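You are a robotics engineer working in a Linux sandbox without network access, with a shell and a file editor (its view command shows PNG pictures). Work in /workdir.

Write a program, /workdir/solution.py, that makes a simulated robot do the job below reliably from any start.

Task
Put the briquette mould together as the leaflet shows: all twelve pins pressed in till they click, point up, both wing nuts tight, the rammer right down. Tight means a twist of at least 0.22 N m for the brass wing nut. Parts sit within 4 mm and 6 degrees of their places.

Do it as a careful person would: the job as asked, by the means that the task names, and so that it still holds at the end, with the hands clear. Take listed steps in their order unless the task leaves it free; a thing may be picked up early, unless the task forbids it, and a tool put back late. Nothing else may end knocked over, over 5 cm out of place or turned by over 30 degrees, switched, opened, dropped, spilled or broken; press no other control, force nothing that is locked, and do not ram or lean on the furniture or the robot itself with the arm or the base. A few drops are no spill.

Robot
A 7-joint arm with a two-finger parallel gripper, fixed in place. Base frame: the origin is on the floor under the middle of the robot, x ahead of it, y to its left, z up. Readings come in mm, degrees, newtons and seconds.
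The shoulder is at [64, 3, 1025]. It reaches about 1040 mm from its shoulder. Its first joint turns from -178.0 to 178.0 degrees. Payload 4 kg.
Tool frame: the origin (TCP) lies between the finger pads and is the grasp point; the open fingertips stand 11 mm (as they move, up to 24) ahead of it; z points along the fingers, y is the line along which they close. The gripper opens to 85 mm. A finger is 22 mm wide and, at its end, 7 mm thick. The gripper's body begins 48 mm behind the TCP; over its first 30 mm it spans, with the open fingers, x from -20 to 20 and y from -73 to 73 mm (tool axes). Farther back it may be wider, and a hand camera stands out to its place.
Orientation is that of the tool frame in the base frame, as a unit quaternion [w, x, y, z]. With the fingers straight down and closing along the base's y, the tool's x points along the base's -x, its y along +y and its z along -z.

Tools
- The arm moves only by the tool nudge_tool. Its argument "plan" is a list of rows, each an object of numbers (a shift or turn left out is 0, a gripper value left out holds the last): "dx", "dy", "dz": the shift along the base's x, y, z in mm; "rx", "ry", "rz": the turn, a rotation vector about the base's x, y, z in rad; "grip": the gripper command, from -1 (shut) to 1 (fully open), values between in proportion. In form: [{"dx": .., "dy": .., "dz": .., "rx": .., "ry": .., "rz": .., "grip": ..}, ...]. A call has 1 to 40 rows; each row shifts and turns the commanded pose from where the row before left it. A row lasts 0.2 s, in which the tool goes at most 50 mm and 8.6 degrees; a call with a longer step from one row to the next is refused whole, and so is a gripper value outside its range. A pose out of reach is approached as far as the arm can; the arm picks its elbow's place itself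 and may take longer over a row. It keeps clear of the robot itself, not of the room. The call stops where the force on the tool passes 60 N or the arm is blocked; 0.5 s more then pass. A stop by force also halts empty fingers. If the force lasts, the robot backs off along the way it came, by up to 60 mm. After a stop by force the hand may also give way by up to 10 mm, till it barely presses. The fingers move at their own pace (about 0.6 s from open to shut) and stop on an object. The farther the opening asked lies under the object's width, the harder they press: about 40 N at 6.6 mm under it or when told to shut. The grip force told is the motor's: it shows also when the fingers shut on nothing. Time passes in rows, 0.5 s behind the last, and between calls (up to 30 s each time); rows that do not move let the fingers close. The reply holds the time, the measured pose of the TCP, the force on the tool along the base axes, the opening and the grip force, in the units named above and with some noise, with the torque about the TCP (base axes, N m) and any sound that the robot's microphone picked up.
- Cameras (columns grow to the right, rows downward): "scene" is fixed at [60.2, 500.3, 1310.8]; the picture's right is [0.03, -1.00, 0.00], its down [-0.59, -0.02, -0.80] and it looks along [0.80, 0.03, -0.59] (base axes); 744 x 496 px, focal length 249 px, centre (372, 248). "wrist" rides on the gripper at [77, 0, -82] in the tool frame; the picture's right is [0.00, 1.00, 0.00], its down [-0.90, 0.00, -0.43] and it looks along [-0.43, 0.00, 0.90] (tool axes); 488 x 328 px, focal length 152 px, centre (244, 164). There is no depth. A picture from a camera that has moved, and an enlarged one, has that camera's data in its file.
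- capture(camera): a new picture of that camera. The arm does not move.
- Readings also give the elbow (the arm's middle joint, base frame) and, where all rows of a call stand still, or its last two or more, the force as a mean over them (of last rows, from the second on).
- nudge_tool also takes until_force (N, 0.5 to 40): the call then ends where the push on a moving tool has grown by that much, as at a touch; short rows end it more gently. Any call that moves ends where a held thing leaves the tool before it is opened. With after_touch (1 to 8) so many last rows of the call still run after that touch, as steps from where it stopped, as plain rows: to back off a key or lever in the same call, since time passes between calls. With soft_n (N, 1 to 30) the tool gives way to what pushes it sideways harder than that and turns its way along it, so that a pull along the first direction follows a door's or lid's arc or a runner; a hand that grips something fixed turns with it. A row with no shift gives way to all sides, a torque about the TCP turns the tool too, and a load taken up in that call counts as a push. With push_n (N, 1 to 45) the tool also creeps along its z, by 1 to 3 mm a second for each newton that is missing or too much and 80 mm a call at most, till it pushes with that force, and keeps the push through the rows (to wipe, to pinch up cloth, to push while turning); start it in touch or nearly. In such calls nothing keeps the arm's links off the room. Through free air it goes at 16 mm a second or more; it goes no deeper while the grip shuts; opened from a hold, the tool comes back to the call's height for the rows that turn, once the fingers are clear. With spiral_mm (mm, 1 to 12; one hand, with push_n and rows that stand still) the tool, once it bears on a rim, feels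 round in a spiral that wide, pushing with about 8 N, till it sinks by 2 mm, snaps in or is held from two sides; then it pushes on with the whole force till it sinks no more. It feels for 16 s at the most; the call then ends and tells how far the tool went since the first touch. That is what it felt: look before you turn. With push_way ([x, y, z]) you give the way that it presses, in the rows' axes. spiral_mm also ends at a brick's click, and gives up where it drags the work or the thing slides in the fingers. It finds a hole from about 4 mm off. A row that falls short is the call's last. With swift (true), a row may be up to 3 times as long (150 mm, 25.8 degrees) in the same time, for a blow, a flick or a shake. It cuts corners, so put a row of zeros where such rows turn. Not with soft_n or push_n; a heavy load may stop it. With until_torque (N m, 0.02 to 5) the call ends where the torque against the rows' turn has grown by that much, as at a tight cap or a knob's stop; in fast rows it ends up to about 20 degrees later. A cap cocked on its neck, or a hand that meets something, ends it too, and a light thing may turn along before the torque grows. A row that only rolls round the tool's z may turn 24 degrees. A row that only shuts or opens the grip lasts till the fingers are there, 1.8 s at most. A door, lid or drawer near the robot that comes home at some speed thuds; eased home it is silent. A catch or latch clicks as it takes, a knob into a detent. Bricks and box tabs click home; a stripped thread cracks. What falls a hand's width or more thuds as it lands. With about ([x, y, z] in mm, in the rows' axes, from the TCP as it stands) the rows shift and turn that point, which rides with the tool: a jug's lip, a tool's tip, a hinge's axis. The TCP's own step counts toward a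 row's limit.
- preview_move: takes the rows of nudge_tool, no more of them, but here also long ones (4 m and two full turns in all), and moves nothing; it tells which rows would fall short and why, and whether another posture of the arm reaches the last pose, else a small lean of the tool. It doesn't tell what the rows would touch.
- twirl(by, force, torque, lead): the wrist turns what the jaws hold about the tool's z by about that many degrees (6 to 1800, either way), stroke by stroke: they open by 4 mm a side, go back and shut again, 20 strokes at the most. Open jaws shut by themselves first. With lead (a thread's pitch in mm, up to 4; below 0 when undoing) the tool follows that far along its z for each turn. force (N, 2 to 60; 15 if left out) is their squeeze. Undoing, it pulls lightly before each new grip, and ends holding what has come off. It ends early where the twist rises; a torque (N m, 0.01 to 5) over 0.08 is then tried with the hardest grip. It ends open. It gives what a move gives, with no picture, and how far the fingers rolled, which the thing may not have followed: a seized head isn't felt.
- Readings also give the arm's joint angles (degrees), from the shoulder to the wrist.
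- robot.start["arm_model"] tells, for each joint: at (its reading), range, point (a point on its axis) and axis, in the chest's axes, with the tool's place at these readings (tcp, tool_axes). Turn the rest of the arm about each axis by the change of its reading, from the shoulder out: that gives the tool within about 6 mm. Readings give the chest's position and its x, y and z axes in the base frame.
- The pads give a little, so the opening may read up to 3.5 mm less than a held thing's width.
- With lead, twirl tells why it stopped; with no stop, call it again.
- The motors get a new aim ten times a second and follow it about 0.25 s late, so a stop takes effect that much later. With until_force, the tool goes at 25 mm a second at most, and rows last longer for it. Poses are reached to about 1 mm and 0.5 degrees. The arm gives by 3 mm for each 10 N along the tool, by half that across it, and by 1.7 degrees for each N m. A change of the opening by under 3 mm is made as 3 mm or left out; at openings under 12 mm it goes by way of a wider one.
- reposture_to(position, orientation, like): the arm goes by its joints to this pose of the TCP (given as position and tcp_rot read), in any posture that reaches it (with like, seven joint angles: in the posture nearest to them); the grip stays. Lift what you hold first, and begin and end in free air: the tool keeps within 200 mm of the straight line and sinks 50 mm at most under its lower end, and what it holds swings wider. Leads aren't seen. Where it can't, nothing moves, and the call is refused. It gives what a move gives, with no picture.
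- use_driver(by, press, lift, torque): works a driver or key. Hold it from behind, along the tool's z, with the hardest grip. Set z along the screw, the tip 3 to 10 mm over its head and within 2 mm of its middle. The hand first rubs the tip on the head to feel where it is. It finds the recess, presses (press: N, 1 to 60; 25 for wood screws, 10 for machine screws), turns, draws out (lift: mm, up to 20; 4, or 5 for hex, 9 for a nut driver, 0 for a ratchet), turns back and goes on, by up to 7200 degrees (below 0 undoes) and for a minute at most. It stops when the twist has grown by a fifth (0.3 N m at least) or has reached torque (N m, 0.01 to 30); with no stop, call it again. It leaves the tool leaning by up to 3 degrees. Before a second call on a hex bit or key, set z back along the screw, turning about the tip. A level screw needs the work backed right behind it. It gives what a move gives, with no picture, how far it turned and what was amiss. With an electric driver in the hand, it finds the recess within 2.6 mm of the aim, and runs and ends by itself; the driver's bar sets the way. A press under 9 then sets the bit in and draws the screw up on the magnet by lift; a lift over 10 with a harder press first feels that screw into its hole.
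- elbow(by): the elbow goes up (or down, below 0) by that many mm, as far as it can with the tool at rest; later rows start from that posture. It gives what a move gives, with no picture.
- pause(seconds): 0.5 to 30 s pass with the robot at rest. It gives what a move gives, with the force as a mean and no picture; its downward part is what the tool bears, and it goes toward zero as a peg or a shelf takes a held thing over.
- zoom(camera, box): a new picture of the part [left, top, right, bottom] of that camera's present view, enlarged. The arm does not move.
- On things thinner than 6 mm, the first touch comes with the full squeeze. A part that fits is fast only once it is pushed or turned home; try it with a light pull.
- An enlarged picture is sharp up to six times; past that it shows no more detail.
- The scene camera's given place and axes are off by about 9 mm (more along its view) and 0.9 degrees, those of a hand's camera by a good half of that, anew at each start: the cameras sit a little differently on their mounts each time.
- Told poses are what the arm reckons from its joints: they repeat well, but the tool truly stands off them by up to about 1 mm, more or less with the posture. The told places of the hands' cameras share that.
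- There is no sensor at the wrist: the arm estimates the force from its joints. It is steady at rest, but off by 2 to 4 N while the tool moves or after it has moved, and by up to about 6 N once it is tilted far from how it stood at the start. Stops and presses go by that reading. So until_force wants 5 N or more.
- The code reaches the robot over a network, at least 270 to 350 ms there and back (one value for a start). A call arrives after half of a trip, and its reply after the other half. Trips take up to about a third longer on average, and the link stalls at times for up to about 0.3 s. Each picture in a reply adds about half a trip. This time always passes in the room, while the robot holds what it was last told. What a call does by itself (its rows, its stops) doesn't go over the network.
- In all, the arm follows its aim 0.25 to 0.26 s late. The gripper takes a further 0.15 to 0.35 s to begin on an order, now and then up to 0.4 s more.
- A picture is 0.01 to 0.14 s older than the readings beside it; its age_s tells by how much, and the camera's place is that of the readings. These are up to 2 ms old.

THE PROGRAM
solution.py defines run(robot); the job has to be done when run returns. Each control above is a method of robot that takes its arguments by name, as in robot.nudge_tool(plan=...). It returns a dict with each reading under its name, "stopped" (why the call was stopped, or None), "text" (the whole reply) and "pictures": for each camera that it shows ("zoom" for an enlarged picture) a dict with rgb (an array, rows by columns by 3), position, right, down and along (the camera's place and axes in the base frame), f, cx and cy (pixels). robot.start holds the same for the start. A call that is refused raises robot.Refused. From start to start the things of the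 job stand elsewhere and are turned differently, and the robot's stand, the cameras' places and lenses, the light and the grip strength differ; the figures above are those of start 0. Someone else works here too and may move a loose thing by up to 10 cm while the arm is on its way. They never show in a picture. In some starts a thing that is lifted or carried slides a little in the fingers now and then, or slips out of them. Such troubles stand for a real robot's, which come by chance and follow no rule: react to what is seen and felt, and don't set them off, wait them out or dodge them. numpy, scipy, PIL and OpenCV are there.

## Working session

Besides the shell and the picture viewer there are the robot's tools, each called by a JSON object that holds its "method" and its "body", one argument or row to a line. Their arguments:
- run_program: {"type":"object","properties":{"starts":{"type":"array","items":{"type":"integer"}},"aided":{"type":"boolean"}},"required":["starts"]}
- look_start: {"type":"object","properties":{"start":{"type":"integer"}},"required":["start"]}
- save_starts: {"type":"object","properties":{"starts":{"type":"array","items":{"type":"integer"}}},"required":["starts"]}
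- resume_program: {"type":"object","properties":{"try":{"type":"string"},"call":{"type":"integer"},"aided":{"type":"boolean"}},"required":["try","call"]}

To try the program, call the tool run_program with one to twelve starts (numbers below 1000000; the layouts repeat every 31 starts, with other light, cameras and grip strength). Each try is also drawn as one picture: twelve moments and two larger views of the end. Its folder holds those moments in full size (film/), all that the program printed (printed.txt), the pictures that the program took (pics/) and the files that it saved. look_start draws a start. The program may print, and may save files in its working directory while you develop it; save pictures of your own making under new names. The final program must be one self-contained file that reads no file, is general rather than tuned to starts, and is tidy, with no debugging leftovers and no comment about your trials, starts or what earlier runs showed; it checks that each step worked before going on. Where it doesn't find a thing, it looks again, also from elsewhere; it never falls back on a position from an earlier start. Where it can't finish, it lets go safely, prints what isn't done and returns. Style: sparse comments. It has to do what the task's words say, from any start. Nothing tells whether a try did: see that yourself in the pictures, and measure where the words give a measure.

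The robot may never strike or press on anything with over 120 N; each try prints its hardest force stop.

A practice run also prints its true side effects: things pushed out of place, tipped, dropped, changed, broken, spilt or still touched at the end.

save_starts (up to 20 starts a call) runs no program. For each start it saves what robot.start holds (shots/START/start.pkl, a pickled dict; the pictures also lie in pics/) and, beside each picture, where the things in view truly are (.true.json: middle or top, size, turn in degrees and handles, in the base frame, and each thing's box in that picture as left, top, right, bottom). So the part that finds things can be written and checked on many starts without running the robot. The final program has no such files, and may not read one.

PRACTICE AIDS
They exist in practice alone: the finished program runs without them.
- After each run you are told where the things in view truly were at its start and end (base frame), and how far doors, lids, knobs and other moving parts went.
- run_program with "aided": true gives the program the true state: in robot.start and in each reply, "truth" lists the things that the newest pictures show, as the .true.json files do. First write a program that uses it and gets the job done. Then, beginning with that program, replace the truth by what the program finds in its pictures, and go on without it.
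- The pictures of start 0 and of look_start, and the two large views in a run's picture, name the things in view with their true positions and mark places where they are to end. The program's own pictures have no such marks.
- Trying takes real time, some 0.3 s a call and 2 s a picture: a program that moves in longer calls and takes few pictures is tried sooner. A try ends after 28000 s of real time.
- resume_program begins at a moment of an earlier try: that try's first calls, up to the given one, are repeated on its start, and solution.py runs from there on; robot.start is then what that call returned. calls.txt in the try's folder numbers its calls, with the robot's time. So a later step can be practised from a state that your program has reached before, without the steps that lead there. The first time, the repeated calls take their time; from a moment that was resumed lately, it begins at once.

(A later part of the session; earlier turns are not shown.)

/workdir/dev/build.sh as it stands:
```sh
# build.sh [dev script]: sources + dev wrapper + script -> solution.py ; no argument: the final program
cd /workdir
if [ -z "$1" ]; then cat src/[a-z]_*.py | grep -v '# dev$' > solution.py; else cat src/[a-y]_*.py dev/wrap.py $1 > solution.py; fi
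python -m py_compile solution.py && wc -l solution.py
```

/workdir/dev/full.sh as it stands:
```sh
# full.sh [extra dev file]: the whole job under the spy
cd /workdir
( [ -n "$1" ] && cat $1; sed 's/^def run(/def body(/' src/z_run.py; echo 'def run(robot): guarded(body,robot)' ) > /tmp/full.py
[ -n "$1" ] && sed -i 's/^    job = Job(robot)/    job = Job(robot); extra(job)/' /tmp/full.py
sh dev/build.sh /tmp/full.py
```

```bash
cd /workdir; cat src/f_bench.py; cat src/z_run.py
```

```text
# ---------------------------------------------------------------- the job

class Bench:
    """What is known of the table, and the moves that every step uses. things: name -> pose."""

    def __init__(self, robot):
        self.robot, self.arm = robot, Arm(robot)
        self.things = {}
        self.seated, self.fitted = set(), set()
        self.held, self.held_width, self.lost_at, self.put_off = None, 0.0, {}, {}
        self.tried, self.doubted, self.fallen = [], set(), set()

    @property
    def base(self):
        return self.things["base"]

    def level(self, above_base=0.0):
        return self.base[2, 3] + above_base

    def on_base(self, x, y, z=0.0):
        return apply(self.base, [x, y, z])

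    def bulk(self, name, T=None):
        return [apply(self.things[name] if T is None else T, P) for P in BULK[name.split()[0]]]

    def relief(self, without=None, extra=()):
        pieces = [P for name in self.things if name != without for P in self.bulk(name)]
        pieces += [P for k in self.seated for P in self.bulk("pin", self.base @ shift(*HOLES[k] - PIN_DEPTH * UP))]
        return Relief(self.base[:3, 3], self.level(-BASE_THICK - BOARD_THICK), pieces + list(extra))

    def ceiling(self):
        return max(P[:, 2].max() for name in self.things for P in self.bulk(name))

    def go_over(self, goal, width):
        """Takes the empty hand up, over everything on the table, and down to the goal. True if it was stopped."""
        arm = self.arm
        hand = np.r_[finger_points(0), finger_points(85), BODY]
        top = max(self.level(STUD_TOP + 20 * ("barrel" in self.fitted)), self.ceiling())
        z = top + 16 - min((hand @ T[2, :3]).min() for T in (arm.aim, goal))
        way = [arm.eased(shift(z=z - T[2, 3]) @ T) for T in (arm.aim, goal) if T[2, 3] < z - 1]
        return arm.move(*way, goal, width=width, still=2)

    def unwind(self):
        """High over the table, brings the arm back to a posture with the elbow on top."""
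        arm = self.arm
        arm.move(arm.eased(shift(z=max(self.level(280) - arm.aim[2, 3], 1)) @ arm.aim), still=1)
        az = arm.azimuth(arm.aim[:3, 3])
        for reach, height in ((480, 280), (560, 330), (400, 330)) if arm.pose[2, 3] > self.level(200) else ():
            if arm.reposture(down(np.r_[arm.shoulder[:2], self.level(height)] + polar(reach, az), az)):
                return note('unwound', reach, arm.reply['joint angles'])  # dev
                return

    def travel(self, goal, width=None):
        arm = self.arm
        if arm.wound_up:
            self.unwind()
        stopped = self.go_over(goal, width)
        if not arm.reply["stopped"] and (stopped or arm.wound_up and tilt_of(goal) < 35):
            self.unwind()
            stopped = self.go_over(goal, width)
        if stopped:
            arm.rise(30)
            raise Snag("the hand was stopped on its way")
        arm.settle()

    def view(self, target, radius, side=0.0, lean=0.0, above=STUD_TOP + 25, width=None):
        self.travel(self.arm.viewpoint(target, max(self.level(above), self.ceiling() + 8), side, lean), width)
        return self.arm.look(target, radius)

    def low_way(self, goal, vias, relief, points):
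        """Poses from here by the vias to above the goal, at each place just high enough for those tool points."""
        arm = self.arm
        stops = np.array([arm.aim[:3, 3], *vias, goal[:3, 3]])
        along = np.r_[0, np.cumsum(gap(stops[1:], stops[:-1]) + 1e-3)]
        poses = [arm.aim] + arm.path(arm.aim, goal, 8 * max(norm(stops[-1] - stops[0]), 1) / max(along[-1], 8), 3.0)
        s = np.linspace(0, along[-1], len(poses))
        places = np.c_[np.interp(s, along, stops[:, 0]), np.interp(s, along, stops[:, 1]), np.zeros(len(s))]
        poses = [shift(*(p - T[:3, 3])) @ T for p, T in zip(places, poses)]
        need = np.array([16 - relief.above(apply(T, points), True) for T in poses])
        z = (need - 1.5 * np.maximum(abs(s[:, None] - s) - 12, 0)).max(1)
        z[0], z[-1] = max(z[0], stops[0, 2]), max(z[-1], stops[-1, 2])
        z = np.minimum(np.maximum.accumulate(z), np.maximum.accumulate(z[::-1])[::-1])
        return [shift(z=h) @ T for h, T in zip(z, poses)], z.mean() + 0.05 * along[-1]

    def carry(self, goal, routes=((),)):
        """Takes the held part to that pose of it, by the lowest route."""
        arm, (name, held) = self.arm, self.held
        goal = arm.within_reach(goal @ inv(held))
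        points = np.concatenate([finger_points(arm.width), BODY, *self.bulk(name, held)])
        relief = self.relief()
        way = min((self.low_way(goal, vias, relief, points) for vias in routes), key=lambda w: w[1])[0]
        rows = arm.path(arm.aim, way[0], 25, 7) + [way[0]]
        for T, after in zip(way[1:], way[2:]):
            d = between(rows[-1], after)
            if norm(d[:3]) > 22 or norm(d[3:]) > 7:
                rows += arm.path(rows[-1], arm.within_reach(T), 40, 8)
        rows += arm.path(rows[-1], arm.within_reach(way[-1]), 40, 8)
        stopped = arm.run(rows + rows[-1:] + arm.path(rows[-1], goal, 25, 7) + [goal] * 2)
        self.check_hold()
        if stopped:
            raise Snag(f"the {name} met something on its way")
        arm.settle()

    def check_hold(self):
        arm = self.arm
        if "left the tool" in (arm.reply["stopped"] or "") or arm.width < min(self.held_width - 4, 0.6 * self.held_width):
            name, held = self.held
            self.held, T = None, arm.pose @ held
            if name in ("lifter", "barrel", "rammer"):
                self.things[name] = stand(np.r_[T[:2, 3], self.relief().height(T[:3, 3] + disc(50)).max()], yaw_of(T))
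                self.fallen.add(name)
            else:
                self.lost_at[name.split()[0]] = T[:3, 3]
            note('DROP', name, arm.pose[:3, 3], arm.reply['stopped'], truth(name.split()[0], arm.pose[:3, 3], 200))  # dev
            raise Snag(f"the {name} slipped from the fingers")

    def can_reach(self, tool, rise=0.0, back=35.0):
        arm = self.arm
        return (tool[2, 0] > -0.75 and tilt_of(tool) < 68 and abs(arm.roll_of(tool) - arm.azimuth(tool[:3, 3])) < 150
                and all(arm.slack(T) > 0 for T in (tool, shift(z=rise) @ tool, tool @ shift(z=-back))))

    def choose(self, name, grasps, goals, rise=(30, 30), own=(), costs=None):
        """The cheapest grasp with which the hand can take the part and set it at one of the goals, that goal and the cost.

        A grasp that was tried in vain costs more."""
        arm, relief, best = self.arm, self.relief(name), (None, None, np.inf)
        start = self.relief(name, own) if len(own) else relief

        def strain(tool):
            return (tilt_of(tool) / 45) ** 2 + 0.004 * abs(arm.roll_of(tool) - arm.azimuth(tool[:3, 3]))

        def price(g):
            return g.cost + strain(g.tool) + 1.5 * sum((abs(T - g.tool)[:3] < (0.2, 0.2, 0.2, 8)).all() for T in self.tried)
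        for first, g in sorted(((price(g), g) for g in grasps), key=lambda pair: pair[0]):
            if first > best[2]:
                break
            if not self.can_reach(g.tool, rise[0], g.run_in) or any(start.clearance(g.tool @ shift(z=-back), *widths) < 0.3 for back, widths in (
                    (0, (g.width, g.opening)), (15, (g.opening,)), (g.run_in, (g.opening,)))):
                continue
            relative = inv(self.things[name]) @ g.tool
            for goal, extra in zip(goals, costs or [0.0] * len(goals)):
                tool = goal @ relative
                cost = first + strain(tool) + extra
                if cost < best[2] and self.can_reach(tool, rise[1], g.run_in) and relief.clearance(tool, g.width, g.width + 8) > 0.5:
                    best = g, goal, cost
        return best

    def free_spot(self, name, radius, near, lane=160):
        """The nearest place on the board, within easy reach, with that much room around it and a lane for the hand before it."""
        relief, board, shoulder = self.relief(name), self.things["board"], self.arm.shoulder
        spots = apply(board, box(np.arange(-440, 441, 10), np.arange(-170 + max(radius + 8, 62), 120, 10), (0,)))
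        flat = abs(relief.height(spots[:, None] + disc(radius)) - board[2, 3]).max(1) < 1
        toward = (shoulder - spots) * [1, 1, 0] / gap(spots, shoulder)[:, None]
        before = spots[:, None, None] + np.arange(0, lane + 1, 20)[:, None, None] * toward[:, None, None] + polar(35, np.arange(0, 360, 30))
        flat &= relief.height(before, True).max((1, 2)) < board[2, 3] + 30
        if not flat.any():
            raise Trouble("no free place on the board")
        return min(spots[flat], key=lambda p: gap(p, near) + 10 * max(gap(p, shoulder) - 690, 0))

    def look_at(self, name, T):
        points = np.concatenate(self.bulk(name, T))
        middle = (points.min(0) + points.max(0)) / 2
        return self.arm.look(middle, norm(points - middle, axis=1).max() + 8)

    def take(self, name, grasp, shape):
        """Checks that the part is still there, shuts the fingers on it and lifts it a little. False if they did not get it."""
        arm, before, known = self.arm, grasp.tool @ shift(z=-grasp.run_in), self.things[name]
        self.tried.append(grasp.tool)
        self.travel(before, grasp.opening)
        T, share = fit([self.look_at(name, known)], shape, known, (0.3, 0.3, 0.05, 0.05, 0.05, 0.5), (2, 1.5, 1))
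        note('check', name, between(known, T), share)  # dev
        if share < 0.28 or gap(T[:3, 3], known[:3, 3]) > 2.5:
            return False
        self.things[name], tool = T, T @ inv(known) @ grasp.tool
        arm.move(tool, step=5, still=1, until_force=12)
        off = between(tool, arm.pose)
        width = arm.grip(0) if norm(off[:3]) < 3 else -9
        note('take', name, off, 'tilt', tilt_of(grasp.tool), 'width', grasp.width, width, arm.reply['force'], truth(name.split()[0], self.things[name][:3, 3]))  # dev
        if not max(grasp.width - 5, 0.5) < width < grasp.width + 4:
            arm.grip(grasp.opening)
            arm.move(before)
            arm.settle()
            return False
        self.held, self.held_width = (name, inv(arm.pose) @ self.things.pop(name)), width
        arm.move(shift(z=22) @ arm.aim, step=10, still=1)
        self.check_hold()
        arm.settle()
        return True

    def lower(self, goal, force=8.0, beyond=6.0):
        """Lowers the held part onto that pose till it bears. Returns how far above it the part stopped."""
        arm, tool = self.arm, goal @ inv(self.held[1])
        arm.move(shift(z=arm.aim[2, 3] - tool[2, 3]) @ tool, step=14, angle=3, still=1)
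        self.check_hold()
        arm.move(shift(z=-beyond) @ tool, step=5, until_force=force)
        self.check_hold()
        return arm.pose[2, 3] - tool[2, 3]

    def release(self, by=9.0, back=35.0):
        """Opens the fingers a little and draws them back along themselves."""
        arm, (name, held) = self.arm, self.held
        self.things[name], self.held = arm.pose @ held, None
        arm.grip(max(arm.width + by, 14))
        arm.move(arm.aim @ shift(z=-back), step=15, still=1)
        arm.settle()

    def set_down(self, goal, back=35.0):
        self.carry(shift(z=22) @ goal)
        left = self.lower(goal, 6.0, 8.0)
        note('set', self.held[0], left, self.arm.width, truth(self.held[0].split()[0], goal[:3, 3]))  # dev
        self.release(back=back)

    def let_go(self):
        """Sets down whatever the hand holds, as it is turned, and lifts the hand clear."""
        arm = self.arm
        try:
            if self.held:
                name, held = self.held
                points = np.concatenate(self.bulk(name, arm.pose @ held))
                foot = foot_of(points)
                spot = self.free_spot(name, gap(points, foot).max() + 25 * (name[:3] in ("pin", "nut")), foot, 0)
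                self.set_down(shift(*spot - foot) @ arm.pose @ held)
        except Trouble:
            if self.held:
                arm.touch(200, 6)
                self.release()
        arm.rise(40)

    def pushes(self, name, spine):
        """Ways to push a small part that lies along those points: the cost, the point met, its move, and where the middle goes."""
        relief, board, middle = self.relief(name), inv(self.things["board"]), spine[len(spine) // 2]
        around, length = disc(70), norm(spine[-1] - spine[0])
        for met in (spine[0], middle, spine[-1]):
            for way in polar(1.0, heading(spine[-1] - spine[0]) + np.arange(0, 360, 10)):
                inward, across = 2 * (middle - met) @ way / length, abs((spine[-1] - spine[0]) @ way) < 0.1 * length
                swings = inward < 0.92 and gap(met, middle) > 1
                if inward < -0.1 or gap(met, middle) < 1 and not across:
                    continue
                for far in (20, 35) if swings else (20, 35, 55, 75):
                    after = spine + np.outer(1 - swings * norm(spine - met, axis=1) / length, far * way)
                    if relief.above(np.linspace(spine, after, 12)).min() < min(relief.above(spine), 2.5) - 0.5:
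                        break
                    high = relief.height(after[:, None] + around) - after[:, 2:]
                    room = np.where(high > 0, norm(around, axis=1) - 28 - 0.3 * high, 10).min(1).max()
                    falls = relief.height(after[len(after) // 2]) < relief.height(middle) - 4
                    to_edge = (0.1 + 0.2 * falls) * max(-125 - apply(board, after)[:, 1].min(), 0) - (2 * falls + 3 * across) * min(board[1, :3] @ way, 0)
                    yield far / 50 - room / 4 + swings + falls + to_edge, met, far * way, after[len(after) // 2] - middle

    def shove(self, name, spine):
        """Pushes a small part that the fingers can't grip toward open ground. False if there is no way to."""
        arm, relief, own, fingers = self.arm, self.relief(name), self.relief(), finger_points(0)
        tools = [down([0, 0, 0], yaw, tilt) @ turn(z=roll) for tilt in (0, 15, 30, 45) for yaw in range(0, 360, 30) for roll in (0, 90)[:1 + (tilt > 0)]]
        tools = [shift(z=-apply(T, fingers)[:, 2].min()) @ T for T in tools]
        best = np.inf, None, None, None
        for cost, met, move, gain in sorted(self.pushes(name, apply(self.things[name], spine)), key=lambda push: push[0]):
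            frame = stand(met, heading(move))
            for tool, aside in ((T, aside) for T in tools for aside in (0, -6, 6)):
                price = cost + tilt_of(tool) / 25 + abs(aside) / 8
                if price >= best[0]:
                    continue
                tip = apply(tool, fingers)
                tip = tip[tip[:, 2] < 6]
                start = frame @ shift(-tip[:, 0].max() - 10, aside - (tip[:, 1].min() + tip[:, 1].max()) / 2, -3.5) @ tool
                path = [shift(*s * move * (1 + 5 / norm(move))) @ start for s in np.linspace(0, 1, 6)]
                price += 1.5 * sum(norm(T[:3, 3] - start[:3, 3]) < 12 for T in self.tried)
                if (price < best[0] and own.clearance(start, 0) > 0.3 and self.can_reach(start) and self.can_reach(path[-1])
                        and all(relief.clearance(T, 0) > 0.3 for T in path[::-1] + [start @ shift(z=-30), path[-1] @ shift(z=-30)])):
                    best = price, start, path[-1], gain
        _, start, end, gain = best
        note('shove', name, best[0], start is not None and (apply(inv(self.base), start[:3, 3]), round(tilt_of(start)), apply(inv(self.base), end[:3, 3])))  # dev
        if start is None:
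            return False
        self.tried.append(start)
        self.travel(start @ shift(z=-30), 0)
        if not arm.move(start, step=5, until_force=9):
            arm.move(end, step=2.5, until_force=9)
            self.things[name] = shift(*gain * gap(arm.aim[:3, 3], start[:3, 3]) / gap(end[:3, 3], start[:3, 3])) @ self.things[name]
        arm.move(arm.aim @ shift(z=-30), step=10, still=1)
        arm.settle()
        return True

    def press_on(self, p, force=10.0):
        """Presses on that place with shut fingers. Returns the height at which they stopped."""
        arm = self.arm
        self.travel(down(p + (tip_ahead(0) + 25) * UP, arm.azimuth(p)), 0)
        arm.touch(110, force)
        z = arm.pose[2, 3] - tip_ahead(0)
        arm.rise(p[2] + 25 - z)
        return z

    # ---- the base

    def base_in(self, view, centre, half, step, heights):
        """Likely poses of the base, best first."""
        found = sorted((f for dz in heights for f in search([view], base_shape(), centre + dz * UP, half, step)), key=lambda f: -f[1])
        return [T for k, (T, score) in enumerate(found)
                if score > 0.45 and all(gap(T[:3, 3], other[:3, 3]) > 90 for other, _ in found[:k])]

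    def find_base(self):
        arm = self.arm
        ahead = np.array([550.0, 0.0, arm.shoulder[2] - 260])
        places = [T[:3, 3] for T in self.base_in(View(self.robot.start["pictures"]["scene"]), ahead, 800, 4.0, (-30, 0, 30))[:3]]
        places += [np.r_[arm.shoulder[:2], ahead[2]] + polar(600, a) for a in (0, 30, 60, -30, -60, 90, -90)]
        for k, place in enumerate(places):
            T = arm.viewpoint(place, ahead[2] + 175, 0, -10)
            if k == 0:
                arm.reposture(T)
            arm.move(T, width=0, still=2)
            view = arm.look()
            for guess in self.base_in(view, np.r_[place[:2], ahead[2]], 300, 2.5, range(-45, 46, 15))[:2]:
                T, share = fit([view], base_shape(), guess, (30, 30, 30, 1, 1, 30), (10, 6, 4, 3))
                note('wrist', pp(T), share)  # dev
                if share > 0.7:
                    self.things["base"] = stand(T[:3, 3], arm.azimuth(T[:3, 3]) - 90 + wrap(yaw_of(T) - arm.azimuth(T[:3, 3]) + 90, 180))
                    return True
        raise Trouble("the base was not found")

    def calibrate(self):
        """Finds the wrist camera's true mount from views of the base, and its height by a touch."""
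        arm, views = self.arm, []
        for height, aside in ((185, [(55, -50, 125), (55, 50, 40), (55, -50, -40), (55, 50, -125)]),
                              (100, [(0, 0, -120), (0, 0, 120), (0, 0, 0)])):
            centre = self.on_base(0, 0)
            for x, y, side in aside:
                T = down(centre + height * UP, arm.azimuth(centre) + side) @ shift(-x, -y)
                arm.move(arm.within_reach(T), angle=8.3, still=2)
                views.append(arm.look(centre, 105))
            arm.mount[:] = arm.told_mount
            self.things["base"], share = calibrate(views, base_shape(), self.base, arm.mount)
            note('cal', pp(self.base), share, between(arm.told_mount, arm.mount))  # dev
            if share < 0.45:
                raise Trouble("the views of the base do not agree")
        arm.move(down(self.on_base(0, 0, 60), arm.roll_of(arm.aim)))
        if not arm.touch(65):
            raise Trouble("the base was not felt")
        error = arm.pose[2, 3] - tip_ahead(0) - self.level()
        arm.mount[2, 3] -= error
        self.things["base"] = stand(self.base[:3, 3] + error * UP, yaw_of(self.base))
        note('touch', error, pp(self.base))  # dev
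        arm.rise(120, width=30, step=45)
        return True

    def see_base(self, view=None):
        """Follows the base, which is loose, in a picture from where the hand is. False if it is not seen there."""
        view, T = view or self.arm.look(self.on_base(0, 0), 115), self.base
        for _ in range(3):
            last, (T, share) = T, fit([view], base_shape(self.seated, "barrel" in self.fitted), T, (0.5, 0.5, 0.05, 0.02, 0.02, 0.5))
            if norm(between(last, T)) < 1.5:
                break
        note('base', between(self.base, T)[[0, 1, 5]], share)  # dev
        if share > 0.5:
            self.things["base"] = stand(np.r_[T[:2, 3], self.level()], yaw_of(T))
        return share > 0.5




# ---------------------------------------------------------------- the leaflet

def run(robot):
    job = Job(robot)
    steps = [("find the base", job.find_base),
             ("calibrate the hand camera", job.calibrate),
             ("look over the board", job.survey),
             ("find the pins", job.find_pins),
             ("press in the pins", job.press_pins),
             ("put the lifter over the pins", job.fit_lifter),
             ("check the pins", job.check_pins),
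             ("find the wing nuts", job.find_nuts),
             ("put the barrel on", job.fit_barrel),
             ("put on the first wing nut", lambda: job.fit_nut("nut 0", STUD_AT)),
             ("put on the second wing nut", lambda: job.fit_nut("nut 1", -STUD_AT)),
             ("tighten the second wing nut", lambda: job.tighten("nut 1", -STUD_AT)),
             ("tighten the first wing nut", lambda: job.tighten("nut 0", STUD_AT)),
             ("check the second wing nut", lambda: job.tighten("nut 1", -STUD_AT)),
             ("push the rammer right down", job.fit_rammer)]
    for k, (what, step) in enumerate(steps):
        try:
            job.attempt(step)
            checkpoint(job, str(k))  # dev
        except Exception as why:
            note(traceback.format_exc())  # dev
            with suppress(Trouble):
                job.let_go()
            print(f"Could not {what}: {why}.")
            print("Not done: " + "; ".join(name for name, _ in steps[k:]) + ".")
            return
    job.arm.rise(80, width=85)
    print("The mould is assembled.")
```

```bash
cd /workdir; cat src/e_arm.py; cat /tmp/x1.py; cat dev/wrap.py
```

```text
# ---------------------------------------------------------------- the arm

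UPPER_ARM, FOREARM, WRIST_BACK, WRIST_REACH = 420.8, 314.3, 309.7, 722.0


class Arm:
    """Moves the tool between poses and takes pictures. aim is the pose last commanded."""

    def __init__(self, robot):
        self.robot, self.reply = robot, robot.start
        self.shoulder = np.array(robot.start["chest position"]) + [60.0, 0.0, 0.0]
        self.aim = self.pose
        self.wide = robot.start["pictures"]["wrist"]
        self.told_mount = inv(self.pose) @ View(self.wide).told
        self.mount = self.told_mount.copy()
        self.heard = ""

    @property
    def pose(self):
        T = shift(*self.reply["position"])
        T[:3, :3] = Rotation.from_quat(np.roll(self.reply["tcp_rot"], -1)).as_matrix()
        return T

    @property
    def width(self):
        return self.reply["gripper_width"]

    @property
    def clicked(self):
        return "snap" in self.heard or "click" in self.heard

    @property
    def wound_up(self):
        """True in a posture that leaves the wrist little room to turn."""
        joints = self.reply["joint angles"]
        return abs(joints[2]) > 60 or abs(joints[4]) > 90

    def azimuth(self, p):
        return heading(np.asarray(p)[:2] - self.shoulder[:2])

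    def wrist(self, T):
        return apply(T, [0, 0, -WRIST_BACK]) - self.shoulder

    def slack(self, T):
        """About how many mm the pose is from the arm's limits, with the elbow on top."""
        wrist = self.wrist(T)
        d = norm(wrist)
        slope = np.arcsin(wrist[2] / d) - np.arccos(np.clip((FOREARM ** 2 + d ** 2 - UPPER_ARM ** 2) / (2 * FOREARM * d), -1, 1))
        bend = np.degrees(np.arccos(np.clip(polar(np.cos(slope), heading(wrist), np.sin(slope)) @ T[:3, 2], -1, 1)))
        return min(WRIST_REACH - d, d - 285, 2 * (110 - bend))

    def within_reach(self, T):
        """The pose, if it is too far, leaning outward a little and then drawn in."""
        def over(wrist):
            return max(norm(wrist[:2]) - np.sqrt(max((WRIST_REACH + 4) ** 2 - wrist[2] ** 2, 0)), 0)
        az = heading(self.wrist(T))
        T = moved(T, np.r_[0, 0, 0, polar(min(over(self.wrist(T)) / 5, 5), az - 90)])
        return shift(*polar(-over(self.wrist(T)), az)) @ T

    def eased(self, T):
        """The pose, set more upright as far as the arm needs it."""
        upright = between(T, down(T[:3, 3], self.roll_of(T)))
        poses = (self.within_reach(moved(T, s * upright)) for s in np.linspace(0, 1, 13))
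        return next((P for P in poses if self.slack(P) > -6), T)

    def roll_of(self, T):
        """The tool's yaw, unwrapped the way that the last joint can turn."""
        az = self.azimuth(T[:3, 3])
        return az + wrap(heading(T[:, 1]) + 90 - az)

    def path(self, A, B, step, angle):
        ya, yb = self.roll_of(A), self.roll_of(B)
        level = turn(z=-ya) @ A
        lean = between(level, turn(z=-yb) @ B)[3:]
        way = B[:3, 3] - A[:3, 3]
        n = int(max(norm(way) / step, (abs(yb - ya) + norm(lean)) / angle)) + 1
        out = []
        for s in np.arange(1, n + 1) / n:
            T = turn(z=ya + s * (yb - ya)) @ turn(*(s * lean)) @ level
            T[:3, 3] = A[:3, 3] + s * way
            out.append(self.within_reach(T) if norm(way) > 25 else T)
        return out

    def run(self, poses, width=None, **stops):
        """Sends the poses as rows. True if the tool was stopped on the way."""
        self.heard = ""
        for k in range(0, len(poses), 40):
            chunk, start = poses[k:k + 40], self.aim
            steps = [between(a, b) for a, b in zip([start] + chunk, chunk)]
            rows = [dict(zip(("dx", "dy", "dz", "rx", "ry", "rz"), np.r_[d[:3], np.radians(d[3:])].tolist())) for d in steps]
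            if width is not None:
                rows[0]["grip"] = float(np.clip(width / 42.5 - 1, -1, 1))
            try:
                self.reply = self.robot.nudge_tool(plan=rows, **stops)
            except self.robot.Refused as why:
                raise Snag(f"a move was refused ({why})") from why
            self.heard += str(self.reply.get("heard") or "")
            self.aim = chunk[-1]
            if self.reply["stopped"] or "out of reach" in self.reply["text"]:
                self.aim = self.stopped_at([start] + chunk) if stops else self.pose
                return True
        return False

    def stopped_at(self, poses):
        """The place on the commanded way that is nearest to where the tool stands."""
        here = self.pose
        fine = [moved(a, s * between(a, b)) for a, b in zip(poses, poses[1:]) for s in np.linspace(0, 1, 11)]
        return min(fine, key=lambda T: norm(between(T, here)))

    def move(self, *goals, width=None, step=45.0, angle=7.5, still=0, **stops):
        poses, at = [], self.aim
        for goal in goals:
            poses += poses[-1:] + self.path(at, goal, step, angle)
            at = poses[-1]
        return self.run(poses + poses[-1:] * still, width, **stops)

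    def settle(self):
        """In free air, takes up where the tool really comes to stand, which changes with posture and load."""
        error = between(self.aim, self.pose)
        self.aim = moved(self.aim, error if norm(error) > 0.9 else error / 2)

    def rise(self, by, width=None, step=30.0):
        self.move(shift(z=by) @ self.aim, width=width, step=step, still=1)
        self.settle()

    def grip(self, width):
        self.run([self.aim] * 2, width)
        return self.width

    def touch(self, depth, force=7.0, step=4.0):
        """Goes down by depth at most. True if it met something."""
        return self.move(shift(z=-depth) @ self.aim, step=step, until_force=force)

    def reposture(self, T):
        az = self.azimuth(T[:3, 3])
        q = np.roll(Rotation.from_matrix(T[:3, :3]).as_quat(), 1)
        try:
            self.reply = self.robot.reposture_to(position=T[:3, 3].tolist(), orientation=q.tolist(),
                                                 like=[az, 20, 0, 80, 0, 80, self.roll_of(T) - az])
        except self.robot.Refused:
            return False
        self.aim = self.pose
        return True

    def look(self, target=None, radius=None):
        """A wrist picture, enlarged so that it just holds a ball of that radius about the target."""
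        if target is None:
            pic = self.robot.capture(camera="wrist")["pictures"]["wrist"]
        else:
            wide = View(self.wide, self.pose, self.mount)
            size = np.array(wide.free.shape[::-1], float)
            uv = wide.project(np.asarray(target) + radius * (wide.pose[:3, :2] @ polar(1.0, np.arange(0, 360, 30))[:, :2].T).T)
            half = size / 2 * np.clip((np.ptp(uv, axis=0) / size).max(), 1 / 6, 1)
            mid = np.clip((uv.min(0) + uv.max(0)) / 2, half, size - half)
            pic = self.robot.zoom(camera="wrist", box=np.r_[mid - half, mid + half].round().astype(int).tolist())["pictures"]["zoom"]
        tool = View(pic).told @ inv(self.told_mount)
        tool[:3, 3] = self.reply["position"]
        return View(pic, tool, self.mount, self.width)

    def viewpoint(self, target, floor, side=0.0, lean=0.0):
        """A pose for looking at the target with the fingertips at the height floor.

        side turns the view away from the robot's direction, lean slants it outward."""
        for yaw in self.azimuth(target) + side * np.array([1, 0.7, 0.4, 0]):
            for slant in lean + np.arange(0, 60, 4.0):
                for tilt in np.arange(max(slant - 10, 0), min(slant + 27, 66), 4.0):
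                    T = down([0, 0, floor + 24], yaw, tilt)
                    eye = (T @ self.mount)[:3, 3]
                    T[:2, 3] = target[:2] - eye[:2] - polar((eye[2] - target[2]) * np.tan(np.radians(slant)), yaw)[:2]
                    if self.slack(T) > 0:
                        return T
        return self.eased(T)

def sabotage(j,odds,seed):
    """drops held things now and then"""
    arm=j.arm; rng=np.random.default_rng(seed); run0=arm.run
    def run(poses,width=None,**kw):
        if j.held and not kw and width is None and len(poses)>6 and rng.random()<odds.get(j.held[0].split()[0],0):
            m=int(rng.uniform(0,1)*(len(poses)-3))
            if m and run0(poses[:m]): return True
            run0(poses[m:m+3],j.held_width+12); arm.grip(0); note('SABOTAGE',j.held[0],m,len(poses),apply(inv(j.base),(arm.pose@j.held[1])[:3,3])); arm.reply['stopped']='left the tool'; return True
        return run0(poses,width,**kw)
    arm.run=run
def extra(j): sabotage(j,dict(pin=0.0,lifter=0.45,barrel=0.4,nut=0.12,rammer=0.5),int(abs(j.arm.aim[0,3]*10+j.arm.wide['rgb'].sum()))%9999)
# ---- dev only
import pickle,traceback
np.set_printoptions(precision=1,suppress=True,linewidth=200)
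LOG=[];TXT=[];STATE={}
def note(*a): TXT.append('[%d %.0f] '%(Spy.n,Spy.t)+' '.join(str(np.round(x,2)) if isinstance(x,(float,np.ndarray)) else str(x) for x in a))
class Spy:
    n=0;t=0;truth=None;calls=[]
    def __init__(s,rb): s.rb=rb; s.start=rb.start; s.Refused=rb.Refused; Spy.truth=rb.start.get('truth')
    def __getattr__(s,name):
        def f(**kw):
            r=getattr(s.rb,name)(**kw); Spy.n+=1; Spy.t=r.get('time_s',Spy.t); Spy.truth=r.get('truth',Spy.truth)
            Spy.calls.append((Spy.n,name,kw,{k:v for k,v in r.items() if k!='pictures'})); return r
        return f
_vi=View.__init__
_look=Arm.look
def look(s,*a,**k):
    keep={}
    def vi(v,pic,*b,**c): keep['pic']=pic; _vi(v,pic,*b,**c)
    View.__init__=vi; v=_look(s,*a,**k); View.__init__=_vi
    import sys; fr=sys._getframe(1); tag=STATE.pop('tag',None) or fr.f_code.co_name+'/'+fr.f_back.f_code.co_name
    p=dict(keep['pic']); p['rgb']=cv2.imencode('.png',p['rgb'])[1]
    LOG.append(dict(n=Spy.n,tag=tag,pic=p,tool=v.tool,width=s.width,mount=s.mount.copy(),truth=Spy.truth)); STATE['mount']=s.mount
    return v
Arm.look=look
def pp(T): return '%s y%.1f l%.1f'%(T[:3,3].round(1),yaw_of(T),lean_of(T))
def truth(name,near=None,r=60): return [(t['centre'],t['yaw'],t['tilt']) for t in Spy.truth or [] if name in t['name'] and (near is None or gap(t['centre'],near)<r)]
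def guarded(body,robot):
    try: body(Spy(robot))
    except Exception: note(traceback.format_exc()); print(traceback.format_exc()[-250:])
    finally:
        pickle.dump(dict(views=LOG,calls=Spy.calls,state=STATE),open('log.pkl','wb')); open('notes.txt','w').write('\n'.join(TXT)+'\n')
import copy,base64
def checkpoint(j,label):
    a={k:v for k,v in j.arm.__dict__.items() if k not in('robot','run')}; a['reply']={k:v for k,v in a['reply'].items() if k not in('pictures','truth')}
    a['wide']=dict(a['wide'],rgb=a['wide']['rgb'][:,:,:1]*0)
    STATE.setdefault('cp',{})[label]=(Spy.n,copy.deepcopy((a,{k:v for k,v in j.__dict__.items() if k not in('robot','arm','carry')}))); note('== checkpoint',label)
def restore(robot):
    import zlib
    n,(a,d)=pickle.loads(zlib.decompress(base64.b64decode(RESUME))); j=Job.__new__(Job); j.__dict__.update(d); j.robot=robot; j.__dict__.setdefault('tried',[])
    j.arm=Arm.__new__(Arm); j.arm.__dict__.update(a); j.arm.robot=robot; j.arm.wide['rgb']=np.repeat(a['wide']['rgb'],3,2); Spy.n=n; return j
```

```bash
cd /workdir; cp -r src /tmp/src_bak7; sh dev/full.sh
```

```text
2357 solution.py
```

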